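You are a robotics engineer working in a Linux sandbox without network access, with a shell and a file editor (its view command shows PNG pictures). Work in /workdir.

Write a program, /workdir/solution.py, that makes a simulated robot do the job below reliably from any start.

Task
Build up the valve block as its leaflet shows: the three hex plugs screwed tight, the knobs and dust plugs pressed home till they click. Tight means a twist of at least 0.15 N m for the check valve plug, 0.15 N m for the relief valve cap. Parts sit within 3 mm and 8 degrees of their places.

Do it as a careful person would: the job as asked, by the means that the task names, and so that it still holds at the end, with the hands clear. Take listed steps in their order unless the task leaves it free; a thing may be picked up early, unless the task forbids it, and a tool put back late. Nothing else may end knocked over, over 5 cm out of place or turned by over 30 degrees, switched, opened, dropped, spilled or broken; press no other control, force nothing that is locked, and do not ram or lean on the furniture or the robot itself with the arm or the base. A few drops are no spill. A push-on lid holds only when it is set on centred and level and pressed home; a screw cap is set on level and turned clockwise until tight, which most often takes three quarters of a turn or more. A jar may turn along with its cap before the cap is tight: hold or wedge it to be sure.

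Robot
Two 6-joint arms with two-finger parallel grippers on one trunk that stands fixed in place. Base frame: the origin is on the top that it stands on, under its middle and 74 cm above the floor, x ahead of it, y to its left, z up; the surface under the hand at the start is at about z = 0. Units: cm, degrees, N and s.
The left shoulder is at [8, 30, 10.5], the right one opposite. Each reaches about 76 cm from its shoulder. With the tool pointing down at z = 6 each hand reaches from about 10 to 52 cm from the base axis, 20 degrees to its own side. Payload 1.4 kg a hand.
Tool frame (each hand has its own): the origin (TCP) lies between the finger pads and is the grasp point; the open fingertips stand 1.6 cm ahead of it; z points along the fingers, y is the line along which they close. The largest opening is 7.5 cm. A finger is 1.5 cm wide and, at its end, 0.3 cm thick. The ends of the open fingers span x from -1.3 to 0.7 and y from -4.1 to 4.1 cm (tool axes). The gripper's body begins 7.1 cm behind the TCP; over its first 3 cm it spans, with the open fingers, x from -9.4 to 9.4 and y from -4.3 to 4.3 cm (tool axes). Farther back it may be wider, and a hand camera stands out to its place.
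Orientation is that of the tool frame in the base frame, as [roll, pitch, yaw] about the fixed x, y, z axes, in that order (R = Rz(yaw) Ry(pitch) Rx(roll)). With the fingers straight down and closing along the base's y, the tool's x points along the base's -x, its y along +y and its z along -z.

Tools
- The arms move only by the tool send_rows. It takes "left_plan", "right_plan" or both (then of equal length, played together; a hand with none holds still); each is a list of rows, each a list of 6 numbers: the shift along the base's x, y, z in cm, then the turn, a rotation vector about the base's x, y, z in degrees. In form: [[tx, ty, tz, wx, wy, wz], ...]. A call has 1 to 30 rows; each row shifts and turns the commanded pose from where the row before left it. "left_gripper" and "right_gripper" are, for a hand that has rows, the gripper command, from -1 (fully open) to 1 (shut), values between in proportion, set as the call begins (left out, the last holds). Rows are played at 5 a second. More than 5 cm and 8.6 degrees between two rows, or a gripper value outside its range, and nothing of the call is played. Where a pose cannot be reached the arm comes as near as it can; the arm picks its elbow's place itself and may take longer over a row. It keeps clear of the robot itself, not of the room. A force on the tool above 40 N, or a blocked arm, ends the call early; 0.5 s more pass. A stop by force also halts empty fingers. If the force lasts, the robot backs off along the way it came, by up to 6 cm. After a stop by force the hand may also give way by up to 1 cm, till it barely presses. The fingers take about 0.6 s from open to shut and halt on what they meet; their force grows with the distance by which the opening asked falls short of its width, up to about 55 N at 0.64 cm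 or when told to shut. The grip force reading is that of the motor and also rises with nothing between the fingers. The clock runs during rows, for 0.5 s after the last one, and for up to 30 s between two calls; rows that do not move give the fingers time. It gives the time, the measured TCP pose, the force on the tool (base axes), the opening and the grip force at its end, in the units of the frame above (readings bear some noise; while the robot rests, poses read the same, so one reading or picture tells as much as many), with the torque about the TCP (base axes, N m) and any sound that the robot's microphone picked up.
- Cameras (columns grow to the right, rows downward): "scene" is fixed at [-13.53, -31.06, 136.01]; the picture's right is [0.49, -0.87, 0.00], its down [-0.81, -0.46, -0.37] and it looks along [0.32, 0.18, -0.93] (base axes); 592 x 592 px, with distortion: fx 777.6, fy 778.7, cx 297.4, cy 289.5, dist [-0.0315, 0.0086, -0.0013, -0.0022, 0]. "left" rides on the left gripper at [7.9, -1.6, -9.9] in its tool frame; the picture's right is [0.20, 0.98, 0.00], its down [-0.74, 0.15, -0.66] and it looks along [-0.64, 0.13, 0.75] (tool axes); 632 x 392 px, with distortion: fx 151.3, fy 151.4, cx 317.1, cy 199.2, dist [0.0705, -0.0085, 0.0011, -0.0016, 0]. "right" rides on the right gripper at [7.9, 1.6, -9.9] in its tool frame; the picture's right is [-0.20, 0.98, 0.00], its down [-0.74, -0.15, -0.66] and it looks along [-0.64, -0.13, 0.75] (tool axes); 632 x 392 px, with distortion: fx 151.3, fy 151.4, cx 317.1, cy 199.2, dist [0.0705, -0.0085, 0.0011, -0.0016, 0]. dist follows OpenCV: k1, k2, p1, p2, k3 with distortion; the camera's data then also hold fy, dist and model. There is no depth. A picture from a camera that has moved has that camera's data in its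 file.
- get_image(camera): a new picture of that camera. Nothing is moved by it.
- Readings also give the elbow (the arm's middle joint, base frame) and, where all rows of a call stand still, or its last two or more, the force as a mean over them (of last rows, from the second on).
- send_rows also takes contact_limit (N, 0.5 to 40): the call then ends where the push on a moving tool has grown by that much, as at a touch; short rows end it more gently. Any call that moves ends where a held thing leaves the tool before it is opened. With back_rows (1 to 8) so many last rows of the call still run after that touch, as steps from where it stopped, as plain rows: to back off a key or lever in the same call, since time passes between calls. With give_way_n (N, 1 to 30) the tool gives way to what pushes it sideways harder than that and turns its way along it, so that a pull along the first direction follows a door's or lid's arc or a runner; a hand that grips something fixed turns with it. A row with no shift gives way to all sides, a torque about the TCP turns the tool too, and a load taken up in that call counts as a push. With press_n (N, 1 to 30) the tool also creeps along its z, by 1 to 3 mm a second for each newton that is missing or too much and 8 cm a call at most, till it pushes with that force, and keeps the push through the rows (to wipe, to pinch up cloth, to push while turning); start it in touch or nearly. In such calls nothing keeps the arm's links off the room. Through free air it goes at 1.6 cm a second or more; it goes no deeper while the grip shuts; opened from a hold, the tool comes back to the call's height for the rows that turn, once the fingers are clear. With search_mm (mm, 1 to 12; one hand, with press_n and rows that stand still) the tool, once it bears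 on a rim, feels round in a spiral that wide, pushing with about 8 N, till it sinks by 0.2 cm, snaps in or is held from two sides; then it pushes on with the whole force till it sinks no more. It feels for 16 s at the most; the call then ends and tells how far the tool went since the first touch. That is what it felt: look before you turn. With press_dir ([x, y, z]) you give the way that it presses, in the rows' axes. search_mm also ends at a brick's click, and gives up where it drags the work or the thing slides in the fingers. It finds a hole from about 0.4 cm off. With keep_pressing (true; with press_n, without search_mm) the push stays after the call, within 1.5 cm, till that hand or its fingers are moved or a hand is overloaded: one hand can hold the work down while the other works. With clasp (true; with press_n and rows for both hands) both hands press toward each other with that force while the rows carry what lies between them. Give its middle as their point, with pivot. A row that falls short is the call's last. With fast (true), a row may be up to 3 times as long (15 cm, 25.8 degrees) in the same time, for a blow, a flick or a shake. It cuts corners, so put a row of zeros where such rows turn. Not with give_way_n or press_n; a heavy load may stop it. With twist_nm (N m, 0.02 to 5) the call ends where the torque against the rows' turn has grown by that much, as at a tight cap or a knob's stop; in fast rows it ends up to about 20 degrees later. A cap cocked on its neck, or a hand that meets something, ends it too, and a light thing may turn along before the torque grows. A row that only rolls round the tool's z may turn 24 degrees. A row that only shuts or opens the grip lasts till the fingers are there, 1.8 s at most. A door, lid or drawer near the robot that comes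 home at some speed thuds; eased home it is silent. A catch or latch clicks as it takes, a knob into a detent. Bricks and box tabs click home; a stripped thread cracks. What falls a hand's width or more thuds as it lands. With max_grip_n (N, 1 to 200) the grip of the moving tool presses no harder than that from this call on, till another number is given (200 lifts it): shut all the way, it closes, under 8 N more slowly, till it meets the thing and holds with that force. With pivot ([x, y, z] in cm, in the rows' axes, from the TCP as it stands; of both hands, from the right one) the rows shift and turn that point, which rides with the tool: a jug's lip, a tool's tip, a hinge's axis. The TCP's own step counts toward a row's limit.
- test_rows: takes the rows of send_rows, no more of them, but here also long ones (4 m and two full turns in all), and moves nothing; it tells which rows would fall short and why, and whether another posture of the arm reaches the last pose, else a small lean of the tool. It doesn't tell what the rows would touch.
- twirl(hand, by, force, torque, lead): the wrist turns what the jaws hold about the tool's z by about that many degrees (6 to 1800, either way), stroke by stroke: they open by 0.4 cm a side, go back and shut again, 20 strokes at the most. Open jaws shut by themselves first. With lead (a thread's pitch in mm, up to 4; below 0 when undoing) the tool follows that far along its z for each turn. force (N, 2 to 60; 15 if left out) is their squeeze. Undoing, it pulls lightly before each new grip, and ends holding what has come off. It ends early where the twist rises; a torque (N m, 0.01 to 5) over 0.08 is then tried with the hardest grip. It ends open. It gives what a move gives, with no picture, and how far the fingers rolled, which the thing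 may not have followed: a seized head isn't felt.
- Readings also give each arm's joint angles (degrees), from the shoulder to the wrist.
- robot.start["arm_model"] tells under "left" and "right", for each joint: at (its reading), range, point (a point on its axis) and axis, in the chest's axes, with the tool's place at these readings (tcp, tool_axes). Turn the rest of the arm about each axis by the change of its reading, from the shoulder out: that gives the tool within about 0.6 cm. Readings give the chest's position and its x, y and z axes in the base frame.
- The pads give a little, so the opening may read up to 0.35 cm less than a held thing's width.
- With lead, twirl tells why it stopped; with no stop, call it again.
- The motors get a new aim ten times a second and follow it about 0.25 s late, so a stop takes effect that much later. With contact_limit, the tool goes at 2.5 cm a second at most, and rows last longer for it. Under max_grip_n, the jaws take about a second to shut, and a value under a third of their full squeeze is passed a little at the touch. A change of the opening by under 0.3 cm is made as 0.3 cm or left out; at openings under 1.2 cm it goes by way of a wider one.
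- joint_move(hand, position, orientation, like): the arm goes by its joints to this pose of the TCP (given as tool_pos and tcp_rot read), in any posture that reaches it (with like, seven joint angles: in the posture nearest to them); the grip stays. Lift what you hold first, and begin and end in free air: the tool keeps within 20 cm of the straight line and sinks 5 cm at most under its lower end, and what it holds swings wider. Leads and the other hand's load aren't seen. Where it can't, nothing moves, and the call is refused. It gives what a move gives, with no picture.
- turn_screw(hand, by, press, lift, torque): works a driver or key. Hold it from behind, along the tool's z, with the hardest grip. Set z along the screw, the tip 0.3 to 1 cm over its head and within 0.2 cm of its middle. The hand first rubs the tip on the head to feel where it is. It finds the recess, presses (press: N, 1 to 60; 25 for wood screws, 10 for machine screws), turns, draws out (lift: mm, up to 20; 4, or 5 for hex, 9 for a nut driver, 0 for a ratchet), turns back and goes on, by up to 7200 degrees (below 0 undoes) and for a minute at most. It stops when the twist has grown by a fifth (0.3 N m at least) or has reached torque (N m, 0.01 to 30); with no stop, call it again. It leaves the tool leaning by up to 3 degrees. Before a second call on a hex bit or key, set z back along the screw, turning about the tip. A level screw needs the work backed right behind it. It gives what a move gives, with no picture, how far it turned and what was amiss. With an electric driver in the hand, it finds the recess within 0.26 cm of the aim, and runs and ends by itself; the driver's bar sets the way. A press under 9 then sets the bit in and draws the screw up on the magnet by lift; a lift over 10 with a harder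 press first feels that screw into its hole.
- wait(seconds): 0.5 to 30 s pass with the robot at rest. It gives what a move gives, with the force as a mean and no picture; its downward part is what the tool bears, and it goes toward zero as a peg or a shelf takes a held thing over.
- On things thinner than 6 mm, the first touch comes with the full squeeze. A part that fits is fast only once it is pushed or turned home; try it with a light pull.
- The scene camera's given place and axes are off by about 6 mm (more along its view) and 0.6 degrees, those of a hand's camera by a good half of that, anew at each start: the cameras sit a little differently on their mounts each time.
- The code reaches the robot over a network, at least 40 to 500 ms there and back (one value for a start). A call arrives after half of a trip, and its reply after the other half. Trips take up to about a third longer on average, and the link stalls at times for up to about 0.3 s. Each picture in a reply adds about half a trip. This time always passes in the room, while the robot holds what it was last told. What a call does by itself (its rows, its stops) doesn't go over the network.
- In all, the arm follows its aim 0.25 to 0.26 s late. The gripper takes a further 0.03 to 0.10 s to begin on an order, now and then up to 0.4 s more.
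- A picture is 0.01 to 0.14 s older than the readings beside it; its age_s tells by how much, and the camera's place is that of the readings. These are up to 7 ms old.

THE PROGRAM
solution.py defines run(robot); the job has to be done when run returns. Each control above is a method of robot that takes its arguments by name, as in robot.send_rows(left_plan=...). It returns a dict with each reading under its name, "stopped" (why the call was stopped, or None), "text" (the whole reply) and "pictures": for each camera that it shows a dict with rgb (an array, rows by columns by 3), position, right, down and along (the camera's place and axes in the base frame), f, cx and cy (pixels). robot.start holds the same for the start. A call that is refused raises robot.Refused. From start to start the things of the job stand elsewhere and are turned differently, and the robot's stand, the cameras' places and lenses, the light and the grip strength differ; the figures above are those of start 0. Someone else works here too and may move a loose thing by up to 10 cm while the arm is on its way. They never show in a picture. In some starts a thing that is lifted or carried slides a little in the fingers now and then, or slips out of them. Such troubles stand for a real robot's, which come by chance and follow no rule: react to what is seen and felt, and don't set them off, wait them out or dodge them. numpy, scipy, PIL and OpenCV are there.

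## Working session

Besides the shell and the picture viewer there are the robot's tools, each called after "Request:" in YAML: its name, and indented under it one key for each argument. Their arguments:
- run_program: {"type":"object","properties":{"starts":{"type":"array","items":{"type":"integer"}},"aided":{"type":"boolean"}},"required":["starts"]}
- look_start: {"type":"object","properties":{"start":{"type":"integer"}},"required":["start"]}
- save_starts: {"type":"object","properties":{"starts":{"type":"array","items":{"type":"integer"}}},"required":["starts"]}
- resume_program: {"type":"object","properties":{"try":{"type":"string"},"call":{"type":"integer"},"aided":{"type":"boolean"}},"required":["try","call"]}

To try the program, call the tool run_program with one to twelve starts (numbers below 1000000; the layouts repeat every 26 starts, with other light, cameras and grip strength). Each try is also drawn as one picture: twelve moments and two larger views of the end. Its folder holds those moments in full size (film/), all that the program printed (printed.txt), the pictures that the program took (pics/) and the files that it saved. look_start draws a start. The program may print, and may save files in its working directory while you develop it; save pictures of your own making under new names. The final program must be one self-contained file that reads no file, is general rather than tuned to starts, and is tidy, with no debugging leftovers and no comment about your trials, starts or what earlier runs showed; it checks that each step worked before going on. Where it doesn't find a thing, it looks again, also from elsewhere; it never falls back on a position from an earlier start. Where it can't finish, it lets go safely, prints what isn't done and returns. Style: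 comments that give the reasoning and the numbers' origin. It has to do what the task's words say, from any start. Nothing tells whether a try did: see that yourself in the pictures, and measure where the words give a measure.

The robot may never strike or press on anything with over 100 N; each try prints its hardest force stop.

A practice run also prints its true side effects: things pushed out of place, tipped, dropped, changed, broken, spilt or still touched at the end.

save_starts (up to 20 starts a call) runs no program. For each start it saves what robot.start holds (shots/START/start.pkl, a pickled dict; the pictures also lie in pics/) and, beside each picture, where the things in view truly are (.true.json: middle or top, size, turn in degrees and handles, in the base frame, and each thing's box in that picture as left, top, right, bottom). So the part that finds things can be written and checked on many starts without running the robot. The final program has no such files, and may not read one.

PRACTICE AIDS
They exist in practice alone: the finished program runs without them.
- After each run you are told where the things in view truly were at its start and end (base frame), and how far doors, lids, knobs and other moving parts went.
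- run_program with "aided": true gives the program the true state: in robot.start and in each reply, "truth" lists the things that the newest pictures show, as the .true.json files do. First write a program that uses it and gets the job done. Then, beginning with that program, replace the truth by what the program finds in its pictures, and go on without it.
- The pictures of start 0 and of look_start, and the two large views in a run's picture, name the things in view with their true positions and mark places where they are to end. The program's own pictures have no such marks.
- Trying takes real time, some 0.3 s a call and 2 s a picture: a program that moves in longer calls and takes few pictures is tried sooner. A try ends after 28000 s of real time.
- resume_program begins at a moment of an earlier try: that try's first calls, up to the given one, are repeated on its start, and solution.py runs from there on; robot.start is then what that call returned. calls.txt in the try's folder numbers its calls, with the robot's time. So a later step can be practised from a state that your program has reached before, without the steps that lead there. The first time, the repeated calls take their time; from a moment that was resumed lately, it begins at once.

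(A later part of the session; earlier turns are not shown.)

```bash
cd /workdir && ls && wc -l src/* && cat src/10_base.py src/20_arm.py
```

```text
build.sh
dev
pics
res.sh
runs
shots
solution.py
src
src_v1
start0
tools_truth.py
v
   129 src/10_base.py
   454 src/20_arm.py
   299 src/30_block.py
   340 src/40_parts.py
   183 src/50_room.py
   383 src/55_find.py
   233 src/60_look.py
   462 src/70_handle.py
   353 src/80_job.py
  2836 total
"""Builds up the valve block in the order of its leaflet.

Units are cm, degrees and N. A pose is a position and a rotation matrix in the base frame.
"""
import copy
import re
from collections import namedtuple
from contextlib import suppress
from functools import cache
from itertools import product

import cv2
import numpy as np
from scipy.ndimage import map_coordinates
from scipy.optimize import least_squares, linear_sum_assignment
from scipy.sparse.csgraph import dijkstra
from scipy.spatial.transform import Rotation

UP = np.array([0.0, 0.0, 1.0])
DOWN = np.diag([-1.0, 1.0, -1.0])  # fingers straight down, closing along the base's y


class Trouble(Exception):
    """A step did not work; the caller may look again and try anew."""


class Dropped(Trouble):
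    """A held part has left the fingers."""


def turn(vector):
    """Rotation matrices of rotation vectors in degrees (any leading shape)."""
    vector = np.asarray(vector, float)
    flat = Rotation.from_rotvec(vector.reshape(-1, 3), degrees=True).as_matrix()
    return flat.reshape(vector.shape[:-1] + (3, 3))


def turn_of(matrix):
    """Rotation vectors in degrees of rotation matrices (any leading shape)."""
    flat = Rotation.from_matrix(matrix.reshape(-1, 3, 3)).as_rotvec(degrees=True)
    return flat.reshape(matrix.shape[:-2] + (3,))


def norm(vector):
    return np.linalg.norm(vector, axis=-1)


def unit(vector):
    return vector / (norm(vector)[..., None] + 1e-12)


def apply(matrix, vector):
    return (matrix @ np.asarray(vector, float)[..., None])[..., 0]


def transposed(matrix):
    return np.swapaxes(matrix, -1, -2)


def circle(count):
    angle = np.arange(count) * 2 * np.pi / count
    return np.c_[np.cos(angle), np.sin(angle), np.zeros(count)]


def ramp(value, low, high):
    return np.clip((value - low) / (high - low), 0, 1)


def sample(image, pixels):
    return map_coordinates(image, [pixels[..., 1], pixels[..., 0]], order=1, mode="nearest")


class View:
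    """A picture with its lens and its camera's pose."""

    # The hand lens's polynomial folds back beyond this squared radius, which is just
    # outside the picture's corners.
    FOLD = 6.5

    def __init__(self, picture):
        self.rgb = np.ascontiguousarray(picture["rgb"])
        self.eye = np.array(picture["position"], float)
        axes = np.array([picture["right"], picture["down"], picture["along"]], float).T
        self.axes = Rotation.from_matrix(axes).as_matrix()
        self.focal = np.array([picture["f"], picture.get("fy", picture["f"])], float)
        self.centre = np.array([picture["cx"], picture["cy"]], float)
        self.lens = np.array(picture.get("dist", np.zeros(5)), float)
        self.size = np.array(self.rgb.shape[1::-1])
        self.up = UP
        self.cache = {}

    def moved(self, step, pivot):
        """The same picture with the camera shifted by step[:3] and turned by step[3:]."""
        other, spin = copy.copy(self), turn(step[3:])
        other.axes = spin @ self.axes
        other.eye = pivot + spin @ (self.eye - pivot) + step[:3]
        return other

    def _bend(self, x, y):
        k1, k2, p1, p2, k3 = self.lens
        r2 = np.minimum(x * x + y * y, self.FOLD)
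        gain = 1 + r2 * (k1 + r2 * (k2 + r2 * k3))
        x, y = np.clip(x, -3, 3), np.clip(y, -3, 3)
        return gain, 2 * p1 * x * y + p2 * (r2 + 2 * x * x), p1 * (r2 + 2 * y * y) + 2 * p2 * x * y

    def pixel(self, points):
        local = (np.asarray(points, float) - self.eye) @ self.axes
        depth = np.maximum(local[..., 2], 0.05)
        x, y = local[..., 0] / depth, local[..., 1] / depth
        gain, dx, dy = self._bend(x, y)
        return np.stack([x * gain + dx, y * gain + dy], -1) * self.focal + self.centre

    def ray(self, pixels):
        bent = (np.asarray(pixels, float) - self.centre) / self.focal
        x, y = bent[..., 0], bent[..., 1]
        for _ in range(10):
            gain, dx, dy = self._bend(x, y)
            x, y = (bent[..., 0] - dx) / gain, (bent[..., 1] - dy) / gain
        return unit(np.stack([x, y, np.ones_like(x)], -1) @ self.axes.T)

    def ground(self, pixels, height):
        """Where the pixels' rays meet the level plane at that height."""
        ray = self.ray(pixels)
        return self.eye + ray * ((height - self.eye[2]) / np.minimum(ray[..., 2], -1e-3))[..., None]

    def holds(self, points, border=4):
        pixels = self.pixel(points)
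        ahead = (np.asarray(points) - self.eye) @ self.axes[:, 2] > 1
        return ahead & ((pixels >= border) & (pixels < self.size - 1 - border)).all(-1)
# ---------------------------------------------------------------------------------------------
# The hand and the arm
# ---------------------------------------------------------------------------------------------

TIP = 1.6  # the fingertips stand this far ahead of the TCP
WIDE = 7.5  # the largest opening
# A finger's shape, measured in pictures of the hand: tool z, back edge x, thickness.
# Its front edge is straight.
FINGER = np.array([
    [1.6, -0.45, 0.21], [0.5, -1.35, 0.39], [-0.5, -2.22, 0.53], [-1.5, -3.09, 0.74],
    [-3.0, -4.5, 1.34], [-4.3, -6.4, 1.84], [-5.5, -9.4, 2.6], [-7.0, -9.4, 2.8]])
FRONT = 0.66


def finger_at(z):
    """Back edge and thickness of a finger at that tool z."""
    return (np.interp(-z, -FINGER[:, 0], FINGER[:, 1]), np.interp(-z, -FINGER[:, 0], FINGER[:, 2]))


def fingertips(opening):
    """The corners with which the fingertips touch, in the tool frame."""
    return np.array([[x, sign * (opening / 2 + 0.1), TIP + 0.15]
                     for x in (FRONT, FINGER[0, 1]) for sign in (-1, 1)])


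@cache
def hand_balls(side):
    """Balls that fill the shut hand: x, y, z, radius, and the share of the opening added to y.

    The fingertips touch 0.15 cm before they seem to. Away from them the balls are padded, as
    the hand's lean is known less well there.
    """
    fingers = []
    for z in (TIP, 1.1, 0.4, -0.3, -1.1, -2.0, -3.0, -4.2, -5.6):
        back, thick = finger_at(z)
        radius = max(thick / 2, 0.15)
        count = int(np.clip((FRONT - back) / (0.5 + radius), 2, 5)) + 1
        for x, sign in product(np.linspace(FRONT - radius, back + radius, count), (-1, 1)):
            fingers.append([x, sign * radius, z, radius + 0.04 * (TIP - z), sign / 2])
    body = [[x, y, -8.0, 1.7] for x in (-0.4, -3.0, -5.8, -8.4) for y in (-3.5, 0, 3.5)]
    body += [[-4.4, 0, -11.5, 3.5], [-4.4, 0, -15.0, 3.5], [-8.0, 0, -9.8, 2.2]]
    body += [[7.9, -1.6 * side, -10.5, 2.1], [4.8, -1.1 * side, -11.2, 1.2],
             [2.0, -0.6 * side, -11.4, 1.2]]  # the camera and its stalk
    return np.array(fingers + [ball + [0] for ball in body])


class Arm:
    """One arm: its kinematics, and moves that make up for its soft, sticky joints.

    Joint angles here are the true ones: the motors' readings plus offsets found by camera.
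    """

    # A link comes to rest this far short of its command (degrees, measured on free moves).
    # Most of that is friction, which the motor's reading shows; the backlash it does not show.
    PLAY = np.array([0.45, 0.85, 0.97, 0.68, 0.73, 0.62])
    LEADS = np.array([PLAY, -PLAY])  # what commands add to rising and to falling angles
    BACKLASH = np.array([0.14, 0.01, 0.04, 0.04, 0.1, 0.06])
    STIFFNESS = np.array([80.0, 80, 80, 10, 10, 10])  # N m a radian, from torque and trail
    FRICTION = 7.5  # N: the most that the force reads in free air; of that, 2.5 N are upward
    LEVER = 15.0  # cm that weigh as much as a radian in the inverse kinematics

    def __init__(self, robot, hand):
        self.robot, self.hand = robot, hand
        self.side = 1 if hand == "left" else -1
        model = robot.start["arm_model"][hand]
        self.used = [i for i, (low, high) in enumerate(model["range"]) if high > low]
        chest = np.array(robot.start["chest position"])
        self.rest = np.array(model["at"])[self.used]
        self.limits = np.array(model["range"])[self.used]
        self.points = np.array(model["point"])[self.used] + chest
        self.spindles = unit(np.array(model["axis"])[self.used])
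        self.crosses = np.array([np.cross(np.eye(3), axis) for axis in self.spindles])
        self.rest_point = np.array(model["tcp"]) + chest
        self.rest_axes = Rotation.from_matrix(np.array(model["tool_axes"]).T).as_matrix()
        self.base = self.points[0] * [1, 1, 0]
        # In this posture the arm is folded over its own foot, out of the other's way.
        self.home = np.array([-18.0 * self.side - 12, -25, 100, 84, 90, 0])
        self.offsets = np.zeros(6)
        self.shift = np.zeros(3)  # of the whole arm, in the base frame
        self.local = np.zeros(3)  # the part of that shift which holds only where the hand is now
        self.mount = np.zeros(6)  # the camera's shift and turn off its nominal mount
        self.motors = self.rest.copy()
        self.load, self.held_width = None, 0.0  # the part in the fingers, posed in the tool frame
        self.heard = ""
        self.orders = {}  # what the next call is to set
        self.snags = []  # postures in which something unforeseen has held it up
        self.read(robot.start)
        self.command = self.raw.copy()  # the commanded pose, as joint angles
        self.leads = self.LEADS.copy()
        self.lens = View(robot.start["pictures"][hand])
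        self.given_axes = self.read_axes.T @ self.lens.axes
        # The mount as the robot's description gives it.
        self.nominal_eye = np.array([7.9, -1.62 * self.side, -9.91])

    # -- kinematics

    def chain(self, joints):
        """The TCP's pose and each joint's point and axis, for any stack of joint angles."""
        angle = np.radians(np.asarray(joints, float) - self.rest)[..., None, None]
        spin = np.broadcast_to(np.eye(3), angle.shape[:-3] + (3, 3))
        shift = np.broadcast_to(self.shift, angle.shape[:-3] + (3,))
        points, axes = [], []
        for i, (point, cross) in enumerate(zip(self.points, self.crosses)):
            points.append(spin @ point + shift)
            axes.append(spin @ self.spindles[i])
            part = angle[..., i, :, :]
            spin = spin @ (np.eye(3) + np.sin(part) * cross + (1 - np.cos(part)) * (cross @ cross))
            shift = points[-1] - spin @ point
        return (spin @ self.rest_point + shift, spin @ self.rest_axes,
                np.stack(points, -2), np.stack(axes, -2))

    def pose(self, joints=None):
        return self.chain(self.joints if joints is None else joints)[:2]

    @property
    def joints(self):
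        return self.motors + self.offsets

    def solve(self, point, axes, seed=None, margin=2.5, rounds=14):
        """Joint angles for poses (any stack), and whether each pose is reached.

        The margin to the joints' ends leaves room for the play that commands add.
        """
        point, axes = np.asarray(point, float), np.asarray(axes, float)
        shape = np.broadcast_shapes(point.shape[:-1], axes.shape[:-2])
        low, high = self.limits.T + self.offsets + np.array([[margin], [-margin]])
        if seed is None:
            seed = self._seed(np.broadcast_to(point, shape + (3,)), axes)
        joints = np.broadcast_to(seed, shape + (6,)).copy()
        for count in range(rounds + 1):
            now, now_axes, points, spindles = self.chain(joints)
            twist = np.radians(turn_of(axes @ transposed(now_axes))) * self.LEVER
            error = np.concatenate([point - now, twist], -1)
            if count == rounds or norm(error).max() < 0.002:
                break
            rows = np.concatenate([np.cross(spindles, now[..., None, :] - points),
                                   spindles * self.LEVER], -1)
            step = np.degrees(np.linalg.solve(rows @ transposed(rows) + 0.2 * np.eye(6),
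                                              rows @ error[..., None])[..., 0])
            step *= np.minimum(1, 30 / (np.abs(step).max(-1, keepdims=True) + 1e-9))
            joints = np.clip(joints + step, low, high)
        return joints, norm(error) < 0.03

    def _seed(self, point, axes):
        """The rest posture, swung toward the wrist's place and rolled to the wanted heading."""
        wrist = point + apply(axes, self.rest_axes.T @ (self.points[4] * [0, 0, 1]
                              + self.points[5] * [1, 1, 0] - self.rest_point)) - self.base
        swing = np.degrees(np.arctan2(wrist[..., 1], wrist[..., 0]))
        change = axes @ self.rest_axes.T
        heading = np.degrees(np.arctan2(change[..., 1, 0] - change[..., 0, 1],
                                        change[..., 0, 0] + change[..., 1, 1]))
        seed = np.broadcast_to(self.rest, swing.shape + (6,)).copy()
        seed[..., 0] += swing * np.sign(self.spindles[0, 2])
        seed[..., 5] += ((heading - swing + 180) % 360 - 180) * np.sign(self.spindles[5, 2])
        return seed

    def balls(self, joints, opening, load=None):
        """Centres and radii of balls that fill the hand, its load, the wrist and the forearm."""
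        point, axes, points, _ = self.chain(joints)
        local = hand_balls(self.side)
        if load is not None:
            local = np.vstack([local, np.pad(load.balls(), [(0, 0), (0, 1)])])
        spread = np.multiply.outer(opening, local[:, 4:]) * axes[..., None, :, 1]
        centres = point[..., None, :] + local[:, :3] @ transposed(axes) + spread
        elbow, wrist = points[..., 2, :], points[..., 3, :]
        links = np.stack([points[..., 4, :], wrist, (2 * wrist + elbow) / 3,
                          (wrist + 2 * elbow) / 3, elbow], -2)
        return np.concatenate([centres, links], -2), np.r_[local[:, 3], 4.5, 5.5, 4.0, 4.0, 5.5]

    def own_gap(self, joints):
        """How far the hand is from where the robot stops it short of its own body.

        The robot's padded shapes, as fitted to the answers of test_rows; good to 0.7 cm.
        """
        point, axes, points, _ = self.chain(joints)
        balls = np.array([[8.5, -2.0 * self.side, -12.0, 2.8], [-9.0, 0, -17.5, 2.5]] + [
            [x, sign * y, z, radius] for sign in (-1, 1) for x, y, z, radius in (
                (-0.6, 5.2, -6.1, 2.9), (-7.2, 4.5, -6.1, 3.5), (-0.4, 3.6, -0.7, 2.8))])
        centres = point[..., None, :] + balls[:, :3] @ transposed(axes)
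        gaps = []
        rods = [(points[..., 1, None, :], points[..., 2, None, :], 3.5),
                (np.array([-0.6, 0, 0]), np.array([-0.6, 0, 4.7]), 4.3)]
        for base in (self.base, self.base * [1, -1, 1]):
            rods.append((base + [0, -7, 4.2], base + [0, 7, 4.2], 3.1))
        for start, end, radius in rods:
            share = ((centres - start) * (end - start)).sum(-1) / norm(end - start) ** 2
            nearest = start + np.clip(share, 0, 1)[..., None] * (end - start)
            gaps.append((norm(centres - nearest) - radius - balls[:, 3]).min(-1))
        return np.min(gaps, axis=0)

    @property
    def folded(self):
        return np.abs(self.joints - self.home).max() < 6

    def bulk(self, joints=None):
        """A few big balls round the whole arm, for the other arm to avoid."""
        point, axes, points, _ = self.chain(self.joints if joints is None else joints)
        hand = point + np.array([[-1, 0, -2], [-5, 0, -7], [-4.4, 0, -14], [7, 0, -10.5]]) @ axes.T
        share = np.linspace(0, 1, 6)[:, None]
        links = [points[i] + share * (points[i + 1] - points[i]) for i in (1, 2)]
        foot = self.base + [[0, 0, 1], [0, 0, 5]]
        return np.vstack([hand, foot] + links), np.r_[5.5, 6.5, 5, 3, np.full(14, 5.0)]

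    # -- readings and pictures

    def read(self, reply):
        self.reply = reply
        self.width = reply[self.hand + "_width"]
        self.force = np.array(reply[self.hand + "_wrist_force"])
        self.heard += reply.get("heard") or ""
        self.read_axes = Rotation.from_euler("xyz", reply[self.hand + "_tcp_rot"],
                                             degrees=True).as_matrix()
        # The TCP's reading has finer digits than the joints' readings.
        seed = np.array(reply[self.hand + "_joint angles"])[self.used]
        self.raw = self.solve(reply[self.hand + "_tool_pos"] + self.shift, self.read_axes, seed,
                              margin=-20, rounds=3)[0]
        self.motors = np.clip(self.motors, self.raw - self.BACKLASH, self.raw + self.BACKLASH)

    def correct(self, error):
        """Takes in that the hand is really that far from where it was thought to be."""
        self.shift, self.local = self.shift + error, self.local + error

    def camera(self, joints, mount=None):
        """The hand camera's pose at these joint angles."""
        mount = self.mount if mount is None else mount
        point, axes = self.pose(joints)
        eye = self.nominal_eye + self.given_axes @ mount[:3]
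        return point + axes @ eye, axes @ self.given_axes @ turn(mount[3:])

    def view_from(self, joints):
        """A view without a picture, to work out what the camera would see from there."""
        view = copy.copy(self.lens)
        view.eye, view.axes = self.camera(joints)
        return view

    def in_tool(self, view, mount=None):
        """The same picture with the camera posed in the tool frame."""
        mount = self.mount if mount is None else mount
        local = copy.copy(view)
        local.eye = self.nominal_eye + self.given_axes @ mount[:3]
        local.axes = self.given_axes @ turn(mount[3:])
        local.up = self.pose()[1][2]
        return local

    def picture(self):
        view = View(self.robot.get_image(camera=self.hand)["pictures"][self.hand])
        # The wrist creeps on after a move; the picture's own axes tell how far.
        _, axes, _, spindles = self.chain(self.raw)
        creep = turn_of(view.axes @ (axes @ self.given_axes).T)
        self.raw[3:] += np.linalg.lstsq(spindles[3:].T, creep, rcond=0.05)[0]
        self.motors = np.clip(self.motors, self.raw - self.BACKLASH, self.raw + self.BACKLASH)
        view.arm, view.motors, view.opening = self, self.motors.copy(), self.width
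        view.eye, view.axes = self.camera(self.joints)
        return view

    # -- moves

    def send(self, rows, opening=None, **options):
        if opening is not None:
            options[self.hand + "_gripper"] = float(np.clip(1 - 2 * opening / WIDE, -1, 1))
        options[self.hand + "_plan"] = [[round(float(v), 4) for v in row] for row in rows]
        try:
            self.read(self.robot.send_rows(**options, **self.orders))
            self.orders = {}
        except self.robot.Refused as refusal:
            raise Trouble(f"the robot refused a move: {refusal}") from refusal
        if self.reply["stopped"]:  # the robot then takes the measured pose as its command
            self.command = self.raw.copy()
        if self.load is not None and ("left the tool" in (self.reply["stopped"] or "")
                                      or self.width < 0.4 * self.held_width):
            raise Dropped(f"the {self.load.kind.name} has left the fingers")
        return self.reply

    def hold(self, rows, opening=None):
        self.send(np.zeros((rows, 6)), opening)

    def shut(self, squeeze, opening=0.0):
        self.orders = dict(max_grip_n=squeeze)
        self.hold(7, opening)

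    def let_go(self, opening):
        """Opens the fingers. Rubber would spring out of a firm grip, so that is eased first."""
        eased = self.load is not None and self.load.kind in RINGS
        self.load = None
        if eased:
            self.shut(2)
        self.hold(4, opening)
        self.orders = dict(max_grip_n=200)  # lifts the limit, but only once the fingers are off

    def rows_through(self, commands):
        """Rows that lead from the commanded pose through these commanded joint angles."""
        points, axes = self.pose(np.vstack([self.command, commands]))
        return np.c_[np.diff(points, axis=0), turn_of(axes[1:] @ transposed(axes[:-1]))]

    def follow(self, path, speed=20.0, rest=2, opening=None, free=True, **options):
        """Goes through these joint angles at up to that speed (cm/s).

        Each joint is commanded past its goal by its lead, the way it is going. A free move,
        which is to touch nothing, shows what the leads are in that posture. Tells whether the
        hand got there.
        """
        path, commands = np.vstack([self.joints, path]), [self.command]
        far = np.abs(path[-1] - path[0]).max() > 8
        if far:  # what was learnt here says little about there
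            self.leads = 0.4 * self.leads + 0.6 * self.LEADS
        for start, goal in zip(path, path[1:]):
            heading = np.sign(goal - start) * (np.abs(goal - start) > 0.04)
            lead = np.choose(heading.astype(int), [self.leads.mean(0), *self.leads], mode="wrap")
            count = self.row_count(start, goal, min(speed / 5, 3.6), 6.0)
            aims = np.clip(np.linspace(start, goal, count + 1)[1:] - self.offsets + lead,
                           *(self.limits.T + [[0.3], [-0.3]]))
            count = self.row_count(commands[-1], aims[0], 4.8, 8.4)  # a row's limits: 5 and 8.6
            commands += [*np.linspace(commands[-1], aims[0], count + 1)[1:], *aims[1:]]
        commands, short = commands[1:] + commands[-1:] * rest, False
        while commands and not short:
            batch, commands = commands[:30], commands[30:]
            rows, self.command = self.rows_through(batch), batch[-1]
            if self.send(rows, opening, **options)["stopped"]:
                return False
            short = "out of reach" in self.reply["text"]
        if short:  # the robot has taken its command back to what it can reach
            self.command = np.clip(self.command, self.motors - self.PLAY, self.motors + self.PLAY)
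        if short or free and norm(self.force) > self.FRICTION:
            return norm(self.pose()[0] - self.pose(goal)[0]) < 0.5
        if free and far and rest:
            self.check_command(heading * (np.abs(goal - start) > 2))
        if free and rest >= 3:
            self.learn(heading, heading * (self.joints - start) > 0.03)
        return True

    def row_count(self, start, goal, shift, swing):
        """How many rows of at most that shift and swing lead from one posture to another."""
        points, axes = self.pose(np.linspace(start, goal, 9))
        return 1 + int(8 * max(norm(np.diff(points, axis=0)).max() / shift,
                               norm(turn_of(axes[1:] @ transposed(axes[:-1]))).max() / swing))

    def check_command(self, heading):
        """Sets the reckoned command right by how the joints trail it after a long move.

        Rows are only steps, and under load the robot may ease its command without telling.
        Up to 0.6 cm of a mismatch is more likely the ripple of the joints' friction.
        """
        trail = self.command - self.motors
        excess = trail - np.where(heading, heading * self.PLAY, trail.clip(-self.PLAY, self.PLAY))
        mismatch = norm(self.pose(self.command)[0] - self.pose(self.command - excess)[0])
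        self.command = self.command - excess * (0.12 + 0.78 * ramp(mismatch, 0.6, 1.3))

    def learn(self, heading, moved):
        """Takes how far the joints trail now as their leads; one that stuck needs more."""
        trail = self.command - self.motors
        for leads, sign in zip(self.leads, (1, -1)):
            leads += (heading == sign) * np.where(moved, 0.7 * (trail - leads), 0.12 * sign)
        # The dead band cannot be much narrower or wider than it usually is, nor far off.
        excess = self.leads[0] - self.leads[1]
        excess -= np.clip(excess, 1.2 * self.PLAY, 3.2 * self.PLAY)
        self.leads += excess * [-1 * (heading < 0), 1 * (heading > 0)]
        self.leads = np.clip(self.leads, self.LEADS - 1.3, self.LEADS + 1.3)

    def line(self, point, axes, seed=None):
        """Joint angles along the straight way to a pose, or None where it leaves the reach."""
        seed = self.joints if seed is None else seed
        start, start_axes = self.pose(seed)
        swing = turn_of(axes @ start_axes.T)
        count = int(max(norm(point - start) / 1.5, norm(swing) / 10)) + 1
        share = np.arange(1, count + 1)[:, None] / count
        path, reached = self.solve(start + share * (point - start),
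                                   turn(share * swing) @ start_axes, seed, margin=0.8)
        return path if reached.all() else None

    def slide(self, point, axes, **options):
        path = self.line(point, axes)
        if path is None:
            raise Trouble("the pose is out of reach")
        return self.follow(path, **options)

    def miss(self, point, axes, spot):
        """How far a spot of the tool is from where that pose puts it, and the angle left."""
        now, now_axes = self.pose()
        return point + axes @ spot - now - now_axes @ spot, norm(turn_of(axes @ now_axes.T))

    def rise(self, height):
        """Goes up by that much along the fingers' faces, or as far as the reach allows."""
        point, axes = self.pose()
        way = unit(UP - axes[2, 1] * axes[:, 1])
        for share in (1, 0.7, 0.4):
            path = self.line(point + share * height * way, axes)
            if path is not None:
                return self.follow(path, speed=6.0, rest=2, free=False)
        return False

    def feel(self, step, depth, firm=False):
        """Goes down by steps till something bears the tool; gives the pose at that touch.

        Friction can feign a light touch, so a firm one has to last through one more step.
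        """
        (point, axes), touch = self.pose(), None
        for drop in np.arange(step, depth + 1.2, step):
            before = self.pose()[0][2]
            if touch is None and before < point[2] - depth:
                break
            self.slide(point - drop * UP, axes, speed=3.0, rest=2, free=False)
            stuck = before - self.pose()[0][2] < 0.4 * step
            if self.force[2] <= (3.5 if stuck else self.FRICTION):
                touch = None
            elif firm and touch is None and self.force[2] < 9:
                touch = self.pose()
            else:
                return touch or self.pose()
        return touch

    def push(self, joints, force):
        """Presses straight down from that posture, by bending each joint for its own share."""
        point, _, points, spindles = self.chain(joints)
        torques = np.cross(spindles, point - points) @ (-force * UP) / 100
        return self.follow([joints + np.degrees(torques / self.STIFFNESS)], speed=3.0, free=False)

    def settle(self, point, axes, within=0.07, spot=(0, 0, TIP), height=0.25):
        """Brings a spot of the tool onto the vertical through where that pose puts it.

        The last tenths of a millimetre are made with the wrist alone, whose lever is short.
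        """
        spot = np.asarray(spot, float)
        for _ in range(6):
            off, angle = self.miss(point, axes, spot)
            if norm(off[:2]) > 0.35 or abs(off[2]) > height or angle > 2:
                moved = self.slide(point, axes, speed=5.0, rest=3)
            elif norm(off[:2]) > within:
                now, now_axes, points, spindles = self.chain(self.joints)
                ease = np.array([0.25, 0.05, 0.05, 1.0, 1.0, 0.3])
                pull = np.cross(spindles, now + now_axes @ spot - points)[:, :2].T * ease
                step = np.degrees(ease * (np.linalg.pinv(pull) @ off[:2]))
                moved = self.follow([self.joints + step], rest=3)
            else:
                return True
            if not moved:
                break
        return False

    def can_reach(self, path, slack=0.6, sink=0.6):
        """Whether the robot lets the hand pass these postures, with room round the last one.

        It knows best where it would meet its own body, so it is asked wherever that is near.
        """
        path = np.asarray(path)
        point, axes = self.pose(path[-1])
        around = self.solve(point + slack * circle(4) - sink * UP, axes, path[-1], margin=0)[0]
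        path = np.vstack([path, around])
        if self.own_gap(path).min() > 1.6:
            return True
        way_there = np.linspace(self.joints, path[0], 6)[1:-1]
        rows = self.rows_through(np.vstack([way_there, path]) - self.offsets)
        text = self.robot.test_rows(**{self.hand + "_plan": rows.round(3).tolist()})["text"]
        short = re.findall(r"\d+", text.split("(")[0]) if "fall short" in text else []
        return all(int(row) <= len(way_there) for row in short)
```

```bash
cd /workdir && cat src/70_handle.py
```

```text
# ---------------------------------------------------------------------------------------------
# Taking parts, standing them up and handing them on
# ---------------------------------------------------------------------------------------------

BITE = 0.45  # the fingertips end this far past the point at which they pinch
GIVE = 0.05  # by this much a light touch reads too deep
TILTS = np.array([0, 12, -12, 24, -24, 34, -34, 43])  # beyond these the hand meets the bench
ROLLS = np.array([0, 12, -12, 24, -24])
HEADINGS = np.arange(0, 360, 10)
# Ways to take a part, the plainest first: their cost, by how much the fingers open beyond the
# part, and whether they take it askew, only to get it out of a corner.
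WAYS = [(0.0, 1.3, False), (0.7, 0.7, False), (2.0, 0.7, True)]

# direct: the part can go straight to its seat; left: its tilt after the hand has done what it
# can to right it; risk: the share of the cost that is due to tight gaps and earlier failures.
Grip = namedtuple("Grip", "arm point axes joints opening askew axis direct left risk cost")


def tips_beyond(axes, way, width=0.0):
    """How far the fingertips' corners reach that way, from the point at which they pinch."""
    corners = axes @ np.array([[x, 0, BITE + 0.15] for x in (FRONT, FINGER[0, 1])]).T
    return (way @ corners).max(-1) + np.abs(axes[..., 1] @ way) * width / 2


def ring_grips(ring):
    """An O-ring would fold if squeezed across, so it is taken by its cord.

    On its peg, the hand is rolled to bring one finger under its outside.
    """
    rolls = (25, -25) if ring.perched else (0,)
    axes = np.array([aimed(HEADINGS, tilt, roll) for tilt in (0, 14, -14, 26) for roll in rolls])
    side = np.resize([-1, 1], len(axes))[:, None, None]
    cord = ring.centre + (ring.kind.radius - 0.5) * side * unit(axes[..., 1] * [1, 1, 0])
    return cord - (TIP - 0.1) * axes[..., 2], axes, ring.kind.width


def square_grips(part, floor):
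    """Tool points, axes and the part's width, as [style, heading], with the pads square to it.

    In one style the part sits alike in the hand.
    """
    kind, headings, width = part.kind, HEADINGS, part.kind.width
    if kind in RINGS:
        return ring_grips(part)
    if abs(part.axis[2]) < 0.99 and kind is not KNOB:
        headings = np.degrees(np.arctan2(part.axis[1], part.axis[0])) + np.array([0, 180])
    if part.axis[2] < 0.99:
        width = 2 * kind.radius
    axes = aimed(headings, TILTS[:, None])
    heights = np.full(axes.shape[:2], kind.waist)
    if kind.hem:
        heights = np.where(axes[..., 2] @ part.axis < 0.1, np.minimum(
            kind.hem + tips_beyond(axes, -part.axis), kind.length + 0.1), kind.length / 2)
    pinch = part.at(heights)
    pinch[..., 2] = np.maximum(pinch[..., 2], floor + 0.15 + tips_beyond(axes, -UP))
    return pinch - (TIP - BITE) * axes[..., 2], axes, width


def askew_grips(part, floor):
    """The same from any side and with the hand rolled, which leans it away from a neighbour."""
    kind = part.kind
    axes = aimed(HEADINGS, TILTS[:, None, None], ROLLS[:, None]).reshape(1, -1, 3, 3)
    rise = np.outer(axes[..., 1] @ part.axis, UP)
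    near, far = kind.depth(rise), kind.depth(-rise)
    height = kind.waist if part.axis[2] > 0.99 else kind.length / 2
    pinch = part.at(height) + axes[..., 1] * (
        (far - near) / 2 - (height - kind.length / 2) * rise[:, 2])[:, None]
    pinch[..., 2] = np.maximum(pinch[..., 2], floor + 0.15 + tips_beyond(axes, -UP, near + far + 1))
    return pinch - (TIP - BITE) * axes[..., 2], axes, near + far


def awkward(joints):
    """A cost that prefers postures with the wrist near the middle of its range."""
    return np.abs(joints[..., 5]) / 100 + np.abs(joints[..., 4] - 90) / 60


class Handler(Bench):
    """Finds a part and ends up holding it upright in a hand that can bring it to its seat."""

    def __init__(self, robot):
        super().__init__(robot)
        self.finder = Finder(self.room)
        self.failures = []  # the grips that did not work

    # -- planning

    def usable(self, arm, points, axes, opening, skip=(), rise=2.5, margin=3.0):
        """Joint angles at tool poses and straight above them, and the least gap on the way."""
        gaps, joints = np.full(len(points), -9.0), np.zeros((len(points), 2, 6))
        good = (axes[:, 2, 2] < -0.5) & (norm((points - arm.base)[:, :2]) < 62)
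        if good.any():
            low, reached = arm.solve(points[good], axes[good], margin=margin)
            joints[good, 0] = low
            good[good] = reached
        if good.any():
            high, reached = arm.solve(points[good] + rise * UP, axes[good], joints[good, 0], margin)
            joints[good, 1] = high
            good[good] = reached
        if good.any():
            way = np.concatenate([joints[good], joints[good].mean(1, keepdims=True)], 1)
            opening = np.broadcast_to(opening, good.shape)[good, None]
            gaps[good] = self.room.clearance(arm, way, opening, skip=skip).min(1)
        return joints, gaps

    @staticmethod
    def first_reachable(arm, joints, order, sink=0.6):
        """The first of these pairs of postures that the robot lets the arm take."""
        return next((i for i in order[:25] if arm.can_reach(joints[i, ::-1], sink=sink)), None)

    def put_poses(self, arm, held, seat, margin=3.0):
        """Tool axes and postures that hold a part over its seat, spun about it, best first."""
        tool = np.array([0.0, 1.0, 0.0])
        tool = unit(tool - (tool @ held.axis) * held.axis)
        axes = turn(np.outer(HEADINGS, UP)) @ np.array([np.cross(tool, held.axis), tool, held.axis])
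        points = seat.point(seat.aim) - axes @ held.at(0)
        # The gaps are judged with the fingertips just clear of the block.
        lowest = (points[:, None] + fingertips(held.kind.width) @ transposed(axes))[..., 2].min()
        lift = max(TOP + 0.2 - lowest, 0)
        joints, gaps = self.usable(arm, points + lift * UP, axes, held.kind.width + 0.6, (),
                                   max(seat.rim, 0) + 2.0 - seat.aim - lift, margin)
        cost = awkward(joints[:, 0]) + norm(joints[:, 1] - arm.joints) / 400
        cost -= np.minimum(gaps, 0.5)
        order = [i for i in cost.argsort() if gaps[i] > 0]
        return axes[order], joints[order]

    def plan_grip(self, part, seat, like=None):
        """The best way to take a part: straight to its seat, or else on to a free place."""
        options = []
        for cost, room, askew in WAYS:
            if askew and (part.perched and part.centre[2] > 2 or part.kind in RINGS):
                continue
            grips = [grip._replace(cost=grip.cost + cost) for arm in self.able
                     for grip in self.grips(arm, part, seat, room, askew, like)]
            grips.sort(key=lambda grip: grip.cost)
            options += grips[:12]
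            if grips and grips[0].risk < 1.2:
                break
        options.sort(key=lambda grip: grip.cost)
        for slack, grip in product((0.6, 0.25), options):
            if grip.arm.can_reach(grip.joints[::-1], slack, slack):
                part.axis = grip.axis
                return grip
        raise Trouble(f"there is no way to take the {part.kind.name}")

    def grips(self, arm, part, seat, room, askew, like):
        """Yields the grips of one way that keep clear of everything else."""
        kind, upright = part.kind, part.axis[2] > 0.99
        floor = max(part.foot, self.room.level(part.centre))
        for axis in [part.axis] + [-part.axis] * (kind.reversible and not upright):
            posed = copy.copy(part)
            posed.axis = axis
            points, axes, width = (askew_grips if askew else square_grips)(posed, floor)
            styles = np.indices(points.shape[:2])[0]
            keep = np.full(styles.shape, like is None or like.arm is arm)
            if like is not None:  # the hand is there already
                keep &= norm(turn_of(axes @ like.axes.T)) < 11
            points, axes, styles = points[keep], axes[keep], styles[keep]
            openings = np.broadcast_to(width + room, keep.shape)[keep]
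            joints, gaps = self.usable(arm, points, axes, openings, [part])
            fits = {}
            for i, *rating in self.rate(arm, posed, points, axes, openings, joints, gaps):
                if styles[i] not in fits:
                    held = posed.seen_from(points[i], axes[i])
                    fits[styles[i]] = ((upright or kind is SPOOL) and (kind is BALL or not askew)
                                       and len(self.put_poses(arm, held, seat, 4.5)[1]) > 1)
                # A spool that is put down has to lie, and is hard to get upright again.
                rating[-1] += 0 if fits[styles[i]] else 30 if kind is SPOOL else 4
                yield Grip(arm, points[i], axes[i], joints[i], openings[i], askew, axis,
                           fits[styles[i]], *rating)

    def rate(self, arm, part, points, axes, openings, joints, gaps):
        """For each grip with a gap: its number, the tilt left, the risk and the cost."""
        clear = np.flatnonzero(gaps > (0.01 if part.kind in RINGS else 0.1))
        if not len(clear):
            return ()
        points, axes, joints = points[clear], axes[clear], joints[clear, 0]
        # Where the bench itself is the nearest thing, the gap to the others is what counts.
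        higher = self.usable(arm, points + 0.6 * UP, axes, openings[clear], [part])[1]
        risk = (2 * np.maximum(0.6 - gaps[clear], 0) + 1.5 * (1 - higher.clip(0, 1))
                + np.maximum(1.5 - arm.own_gap(joints), 0))
        for failed in self.failures:
            risk += 2.0 * ((norm(points - failed.point) < 1.5)
                           & (norm(turn_of(axes @ failed.axes.T)) < 25))
        eyes = points + 2.5 * UP + axes @ arm.nominal_eye
        blind = meets_box(eyes, unit(part.centre - eyes), norm(part.centre - eyes),
                          self.block.origin * [1, 1, 0], self.block.axes,
                          np.r_[BLOCK_HALF, TOP] + 0.6) & (part.foot < TOP - 1)
        left = tilt_of(apply(aimed(0, np.arange(-39, 46, 3)), (part.axis @ axes)[:, None])).min(1)
        cost = (risk + tilt_of(-axes[..., 2]) / 15 + awkward(joints) + 1.5 * blind
                + norm(part.centre - arm.base) / 30 + (part.axis[2] < 0.99) * left / 4)
        return zip(clear, left, risk, cost)

    def free_places(self, giver, seat):
        """Places on the bench with room all round, best for the hand nearest to the seat."""
        x, y = np.meshgrid(np.arange(15, 45, 2.0), np.arange(-42, 43, 2.0) + self.block.origin[1])
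        places = np.c_[x.ravel(), y.ravel(), np.zeros(x.size)]
        room = np.min([box_distance(places + UP, *box) - 2 * (box[2][2] > 5)
                       for box in self.room.boxes()]
                      + [rod_distance(places + UP, *rod) for rod in self.room.rods()], axis=0)
        taker = min(self.able, key=lambda arm: norm(arm.base - seat.point(0)))
        cost = -np.minimum(room, 6) + norm(places - giver.pose()[0]) / 20
        for arm in (giver, taker):
            cost += np.maximum(np.abs(norm(places - arm.base) - 29) - 6, 0) * 0.6
        return places[[i for i in cost.argsort() if room[i] > 2.5]]

    # -- doing

    def touch(self, grip):
        """Feels for the bench or the tray near a grip. Gives how much higher the hand really is.

        Away from the block the arm's height is off by up to 1 cm. The fingers go down on either
        side of the part if there is room, or else on a free spot near it.
        """
        arm, opening, options = grip.arm, grip.opening + 0.8, []
        shifts = np.vstack([np.zeros(3)] + [radius * circle(12) for radius in (3.5, 5, 7, 10)])
        lean = np.degrees(np.cross(grip.axes[:, 2], -UP))
        for share in (0, 0.5):
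            axes = turn(share * lean) @ grip.axes
            tips = fingertips(opening) @ axes.T
            points = grip.point + TIP * (grip.axes - axes)[:, 2] + shifts
            levels = self.room.level(points[:, None, None] + tips[:, None] + 0.8 * circle(6))
            floors = levels.max((1, 2))
            points[:, 2] = floors + 0.7 - tips[:, 2].min()
            joints, gaps = self.usable(arm, points, np.tile(axes, (len(points), 1, 1)), opening)
            good = (gaps > 0.5) & (levels.min((1, 2)) == floors) & np.isin(floors, (0, TRAY_TOP))
            cost = norm(shifts) + 6 * share + 3 * np.maximum(2 - arm.own_gap(joints[:, 0]), 0)
            cost += self.room.random.uniform(0, 5 * (len(self.failures) > 1), len(cost))
            options += [(cost[i], share or norm(shifts[i]), floors[i], joints[i])
                        for i in np.flatnonzero(good)]
        options.sort(key=lambda option: option[0])
        i = self.first_reachable(arm, np.array([option[3] for option in options]),
                                 range(len(options)), 2.0)
        if i is None:
            return 0.0
        _, detour, floor, joints = options[i]
        if detour:
            self.travel(arm, joints[1], opening, rest=1)
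        arm.slide(*arm.pose(joints[0]), speed=6.0, opening=opening, free=False)
        felt = arm.feel(0.45, 2.0, firm=True)
        point, axes = felt or arm.pose()
        error = floor - GIVE - (point + fingertips(arm.width) @ axes.T)[:, 2].min()
        if not felt or abs(error) > 1.3:
            raise Trouble("the fingers did not find the bench")
        arm.correct(error * UP)
        if detour:
            arm.rise(3.0)
            self.travel(arm, grip.joints[1], grip.opening, rest=1)
        return error

    def take(self, grip, part, view):
        """From above the part that a view has shown: down, shut, and up again with it."""
        arm, kind, planned = grip.arm, part.kind, part.centre
        ring = kind in RINGS
        if part.centre[2] < TOP - 1:
            ray = part.centre - view.eye  # seen from higher up, a part lies farther off
            part.centre = part.centre - self.touch(grip) * (view.arm is arm) * ray * [1, 1, 0] / ray[2]
        arm.slide(grip.point + part.centre - planned + 1.4 * UP, grip.axes, speed=6.0, rest=3,
                  opening=grip.opening)
        view = self.snap(arm)
        found = self.finder.locate([view], part, 0.8)
        if found.seen:
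            part.centre = found.centre
        elif found.views and kind is not SPOOL:
            raise Trouble(f"the {kind.name} is no longer there")
        point = grip.point + part.centre - planned
        stop = point + 0.5 * ring * UP  # the last bit presses on the O-ring's peg
        if arm.slide(stop, grip.axes, speed=4.0, rest=3):
            arm.settle(stop, grip.axes, 0.08, height=0.13)
        if norm(arm.miss(stop, grip.axes, TIP * UP)[0]) > 0.45:
            raise Trouble(f"something keeps the fingers from the {kind.name}")
        if ring:
            arm.slide(point, grip.axes, speed=2.0, rest=3, free=False)
        held = part.seen_from(*arm.pose())
        arm.shut(kind.squeeze)
        # The pads give by about 0.1 cm; a hexagon may be held by its corners.
        least, most = (0.25, 0.85) if ring else (kind.width - 0.4, 1.1 * kind.width + 0.1)
        if part.axis[2] < 0.99 or grip.askew:
            least, most = 0.6 * kind.width, grip.opening - 0.2
        if not least < arm.width < most:
            width = arm.width
            arm.let_go(grip.opening)
            self.finder.blanks.append(part.centre)
            raise Trouble(f"the fingers shut to {width} cm, which is no {kind.name}")
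        if kind is KNOB:  # the pads push a part to the middle, and a drum square to them
            held.centre[1] -= held.at(kind.waist)[1]
        elif not ring:
            held.centre[1], held.axis = 0, unit(held.axis * [1, 0, 1])
        arm.load, arm.held_width = held, arm.width
        arm.slide(point + 2.3 * UP, grip.axes, speed=5.0, rest=3, free=False)
        self.finder.forget(part)
        if part.perched:
            self.finder.emptied.append(part.centre)
            self.room.pegs += [(part.centre - 0.5 * UP, UP, 1.3, 0.9)] * ring
        if kind not in (BALL, SPOOL):  # these mirror the fingers, and show where they are not
            arm.load = self.finder.in_hand(arm, self.snap(arm))
        arm.correct(-arm.local)

    def release(self, arm, opening=None, rise=2.5):
        arm.let_go(opening or arm.width + 0.7)
        arm.rise(rise)
        arm.correct(-arm.local)

    def rest_poses(self, arm, seat, tilt):
        """Tool poses that put the held part down at that tilt, with their costs.

        From 22 degrees a part rights itself. A knob that is not upright would roll back, so it
        is rested in one of the block's ports, which holds it at any tilt.
        """
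        held, kind = arm.load, arm.load.kind
        axes = aimed(0, np.arange(-46, 50, 3.0))
        if kind in RINGS:
            side = unit(np.cross(held.axis, [1, 0, 0]))
            axes = np.array([[np.cross(side, held.axis), side, held.axis]])
        miss = np.abs(tilt_of(axes @ held.axis) - tilt)
        keep = miss < (22 if tilt == 0 else miss.min() + 15 if kind is KNOB else 5)
        axes = (turn(np.outer(HEADINGS[::2], UP))[:, None] @ axes[keep]).reshape(-1, 3, 3)
        miss = np.tile(miss[keep], len(HEADINGS[::2]))
        if kind is KNOB and tilt:  # a ball of 1.4 cm in a hole of 1.03 cm
            places = np.array([place for place in self.block.point(list(PORTS.values()))
                               if all(norm(part.centre - place) > 3 for part in self.room.parts)])
            points = places[:, None] + 0.97 * UP - axes @ held.at(kind.waist)
        else:
            places = self.free_places(arm, seat)[:48:4]
            drop = np.maximum(kind.depth(axes @ held.axis) - (axes @ held.centre)[:, 2],
                              -(fingertips(arm.width + 0.7) @ transposed(axes))[..., 2].min(1))
            points = places[:, None] - (axes @ held.centre) * [1, 1, 0] + np.outer(drop + 0.03, UP)
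        cost = np.maximum(miss, 2) / 3 + np.arange(len(places))[:, None] / 4
        return points.reshape(-1, 3), np.tile(axes, (len(places), 1, 1)), cost.ravel()

    def plan_rest(self, arm, seat):
        """Where to put the held part: upright, or else so that the next grip gets it further."""
        held, kind = arm.load, arm.load.kind
        for tilt in (0, 1) if kind is KNOB else kind.rests:
            points, axes, cost = self.rest_poses(arm, seat, tilt)
            if not len(points):
                continue
            joints, gaps = self.usable(arm, points + 0.1 * UP, axes, arm.width + 1.2)
            cost += awkward(joints[:, 0]) - np.minimum(arm.own_gap(joints[:, 0]), 3)
            cost += self.room.random.uniform(0, 2 if tilt else 0, len(cost))
            options = []
            for i in [i for i in cost.argsort() if gaps[i] > 0][:12]:
                part = held.posed(points[i], axes[i])
                if tilt == 0:
                    part = Part(kind, np.r_[part.centre[:2], kind.length / 2])
                try:
                    left = self.plan_grip(part, seat).left if tilt else 0
                except Trouble:
                    left = 180
                if arm.can_reach(joints[i, ::-1]):
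                    options.append((left, points[i], axes[i], joints[i, 1], part))
                    if left < max(18, tilt_of(part.axis) - 72):
                        break
            if options:
                return min(options, key=lambda option: option[0])[1:]
        raise Trouble(f"there is no place for the {kind.name}")

    def set_down(self, arm, seat):
        """Puts the held part on a free place, as upright as the hand can tilt it."""
        point, axes, above, part = self.plan_rest(arm, seat)
        part.perched = part.centre[2] > TOP
        self.travel(arm, above)
        if part.perched:
            self.align(arm, part.centre)
        arm.slide(point + 0.6 * UP, axes, speed=5.0, rest=3)
        if part.perched:
            arm.settle(point + 0.6 * UP, axes, 0.12)
        arm.feel(0.35, 2.0)
        arm.follow([arm.joints], free=False)  # takes the weight off it
        part.gain = part.match = 2.0
        self.finder.finds.append({part.kind: part})
        self.release(arm, arm.width + 1.2)
        self.finder.share_out()
        return part

    def take_stock(self, views=()):
        """Looks all over the bench for the furniture and for the loose parts."""
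        views = [*views, *self.survey(views=views)]
        find_furniture(self.room, views)
        self.finder.finds = [find for find in self.finder.finds
                             if best_of(find).kind is KNOB or not best_of(find).perched]
        self.finder.share_out()
        self.finder.look_in_trays(views, True)
        self.finder.discover(views)
        return views

    def search(self, kind, near=None):
        """Looks round a place, then all over the bench, till a missing part of that kind shows."""
        finder, missing = self.finder, self.finder.missing(kind)
        if not missing:
            return
        for radius in () if near is None else (13, 26):
            for view in self.survey(near, radius):
                finder.look_in_trays([view], False)
                finder.discover([view])
                if finder.missing(kind) < missing:
                    return
        views = self.take_stock()
        if finder.missing(kind) == missing:  # the block's holes and marks mislead, so it is last
            finder.discover(views, [TOP], [kind])

    def confirm(self, part, arm):
        """A fresh view of a part, if possible from where the hand is, and the part as it shows."""
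        view = self.snap(arm)
        if not self.finder.shows(view, part):
            view = self.look_at(part)
        return view, self.finder.recheck(part, [view]) if self.finder.shows(view, part) else part

    def examine(self, part, views=()):
        """Looks at a part from three sides to tell how it lies, or where it has gone."""
        views = list(views)
        while len(views) < 3:
            views.append(self.look_at(part, views))
        if self.finder.recheck(part, views) is None:
            self.finder.discover(views)

    def fetch(self, seat):
        """Gives the arm that holds the seat's part, upright and within reach of the seat."""
        kind, examined, spot = seat.kind, np.full(3, np.inf), None
        missing = min(self.finder.missing(kind), self.finder.loose[kind] - 1)
        for _ in range(24):
            if self.finder.missing(kind) > missing:
                self.search(kind, spot)
                missing = self.finder.missing(kind)
            parts = [part for part in self.room.parts if part.kind is kind]
            if not parts:
                break
            # Of a pair, the left one goes to the left seat.
            part = min(parts, key=lambda part: -part.centre[1] * seat.bore[1] if spot is None
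                       else norm(part.centre - spot))
            spot = part.centre
            try:
                grip = self.plan_grip(part, seat)
            except Trouble:
                if norm(spot - examined) < 1.5:
                    self.finder.blanks.append(spot)
                    raise
                self.examine(part)
                examined = spot
                continue
            self.travel(grip.arm, grip.joints[1], grip.opening)
            view, fresh = self.confirm(part, grip.arm)
            if fresh is None or fresh.kind is not kind:
                continue
            spot = fresh.centre
            if fresh.doubtful and norm(spot - examined) > 1.5:
                self.examine(fresh, [view])
                examined = spot
            elif (norm(spot - part.centre) < 1.2 and abs(fresh.axis @ part.axis) > 0.9
                  and abs(fresh.axis[2] - part.axis[2]) < 0.2):
                try:
                    grip = self.plan_grip(fresh, seat, grip)
                except Trouble:
                    continue
                if np.abs(grip.joints[1] - grip.arm.joints).max() > 4:
                    self.travel(grip.arm, grip.joints[1], grip.opening, rest=1)
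                self.failures.append(grip)
                self.take(grip, fresh, view)
                self.failures.pop()
                if grip.direct:
                    return grip.arm
                spot, examined = self.set_down(grip.arm, seat).centre, np.full(3, np.inf)
        raise Trouble(f"no {kind.name} could be taken")
```

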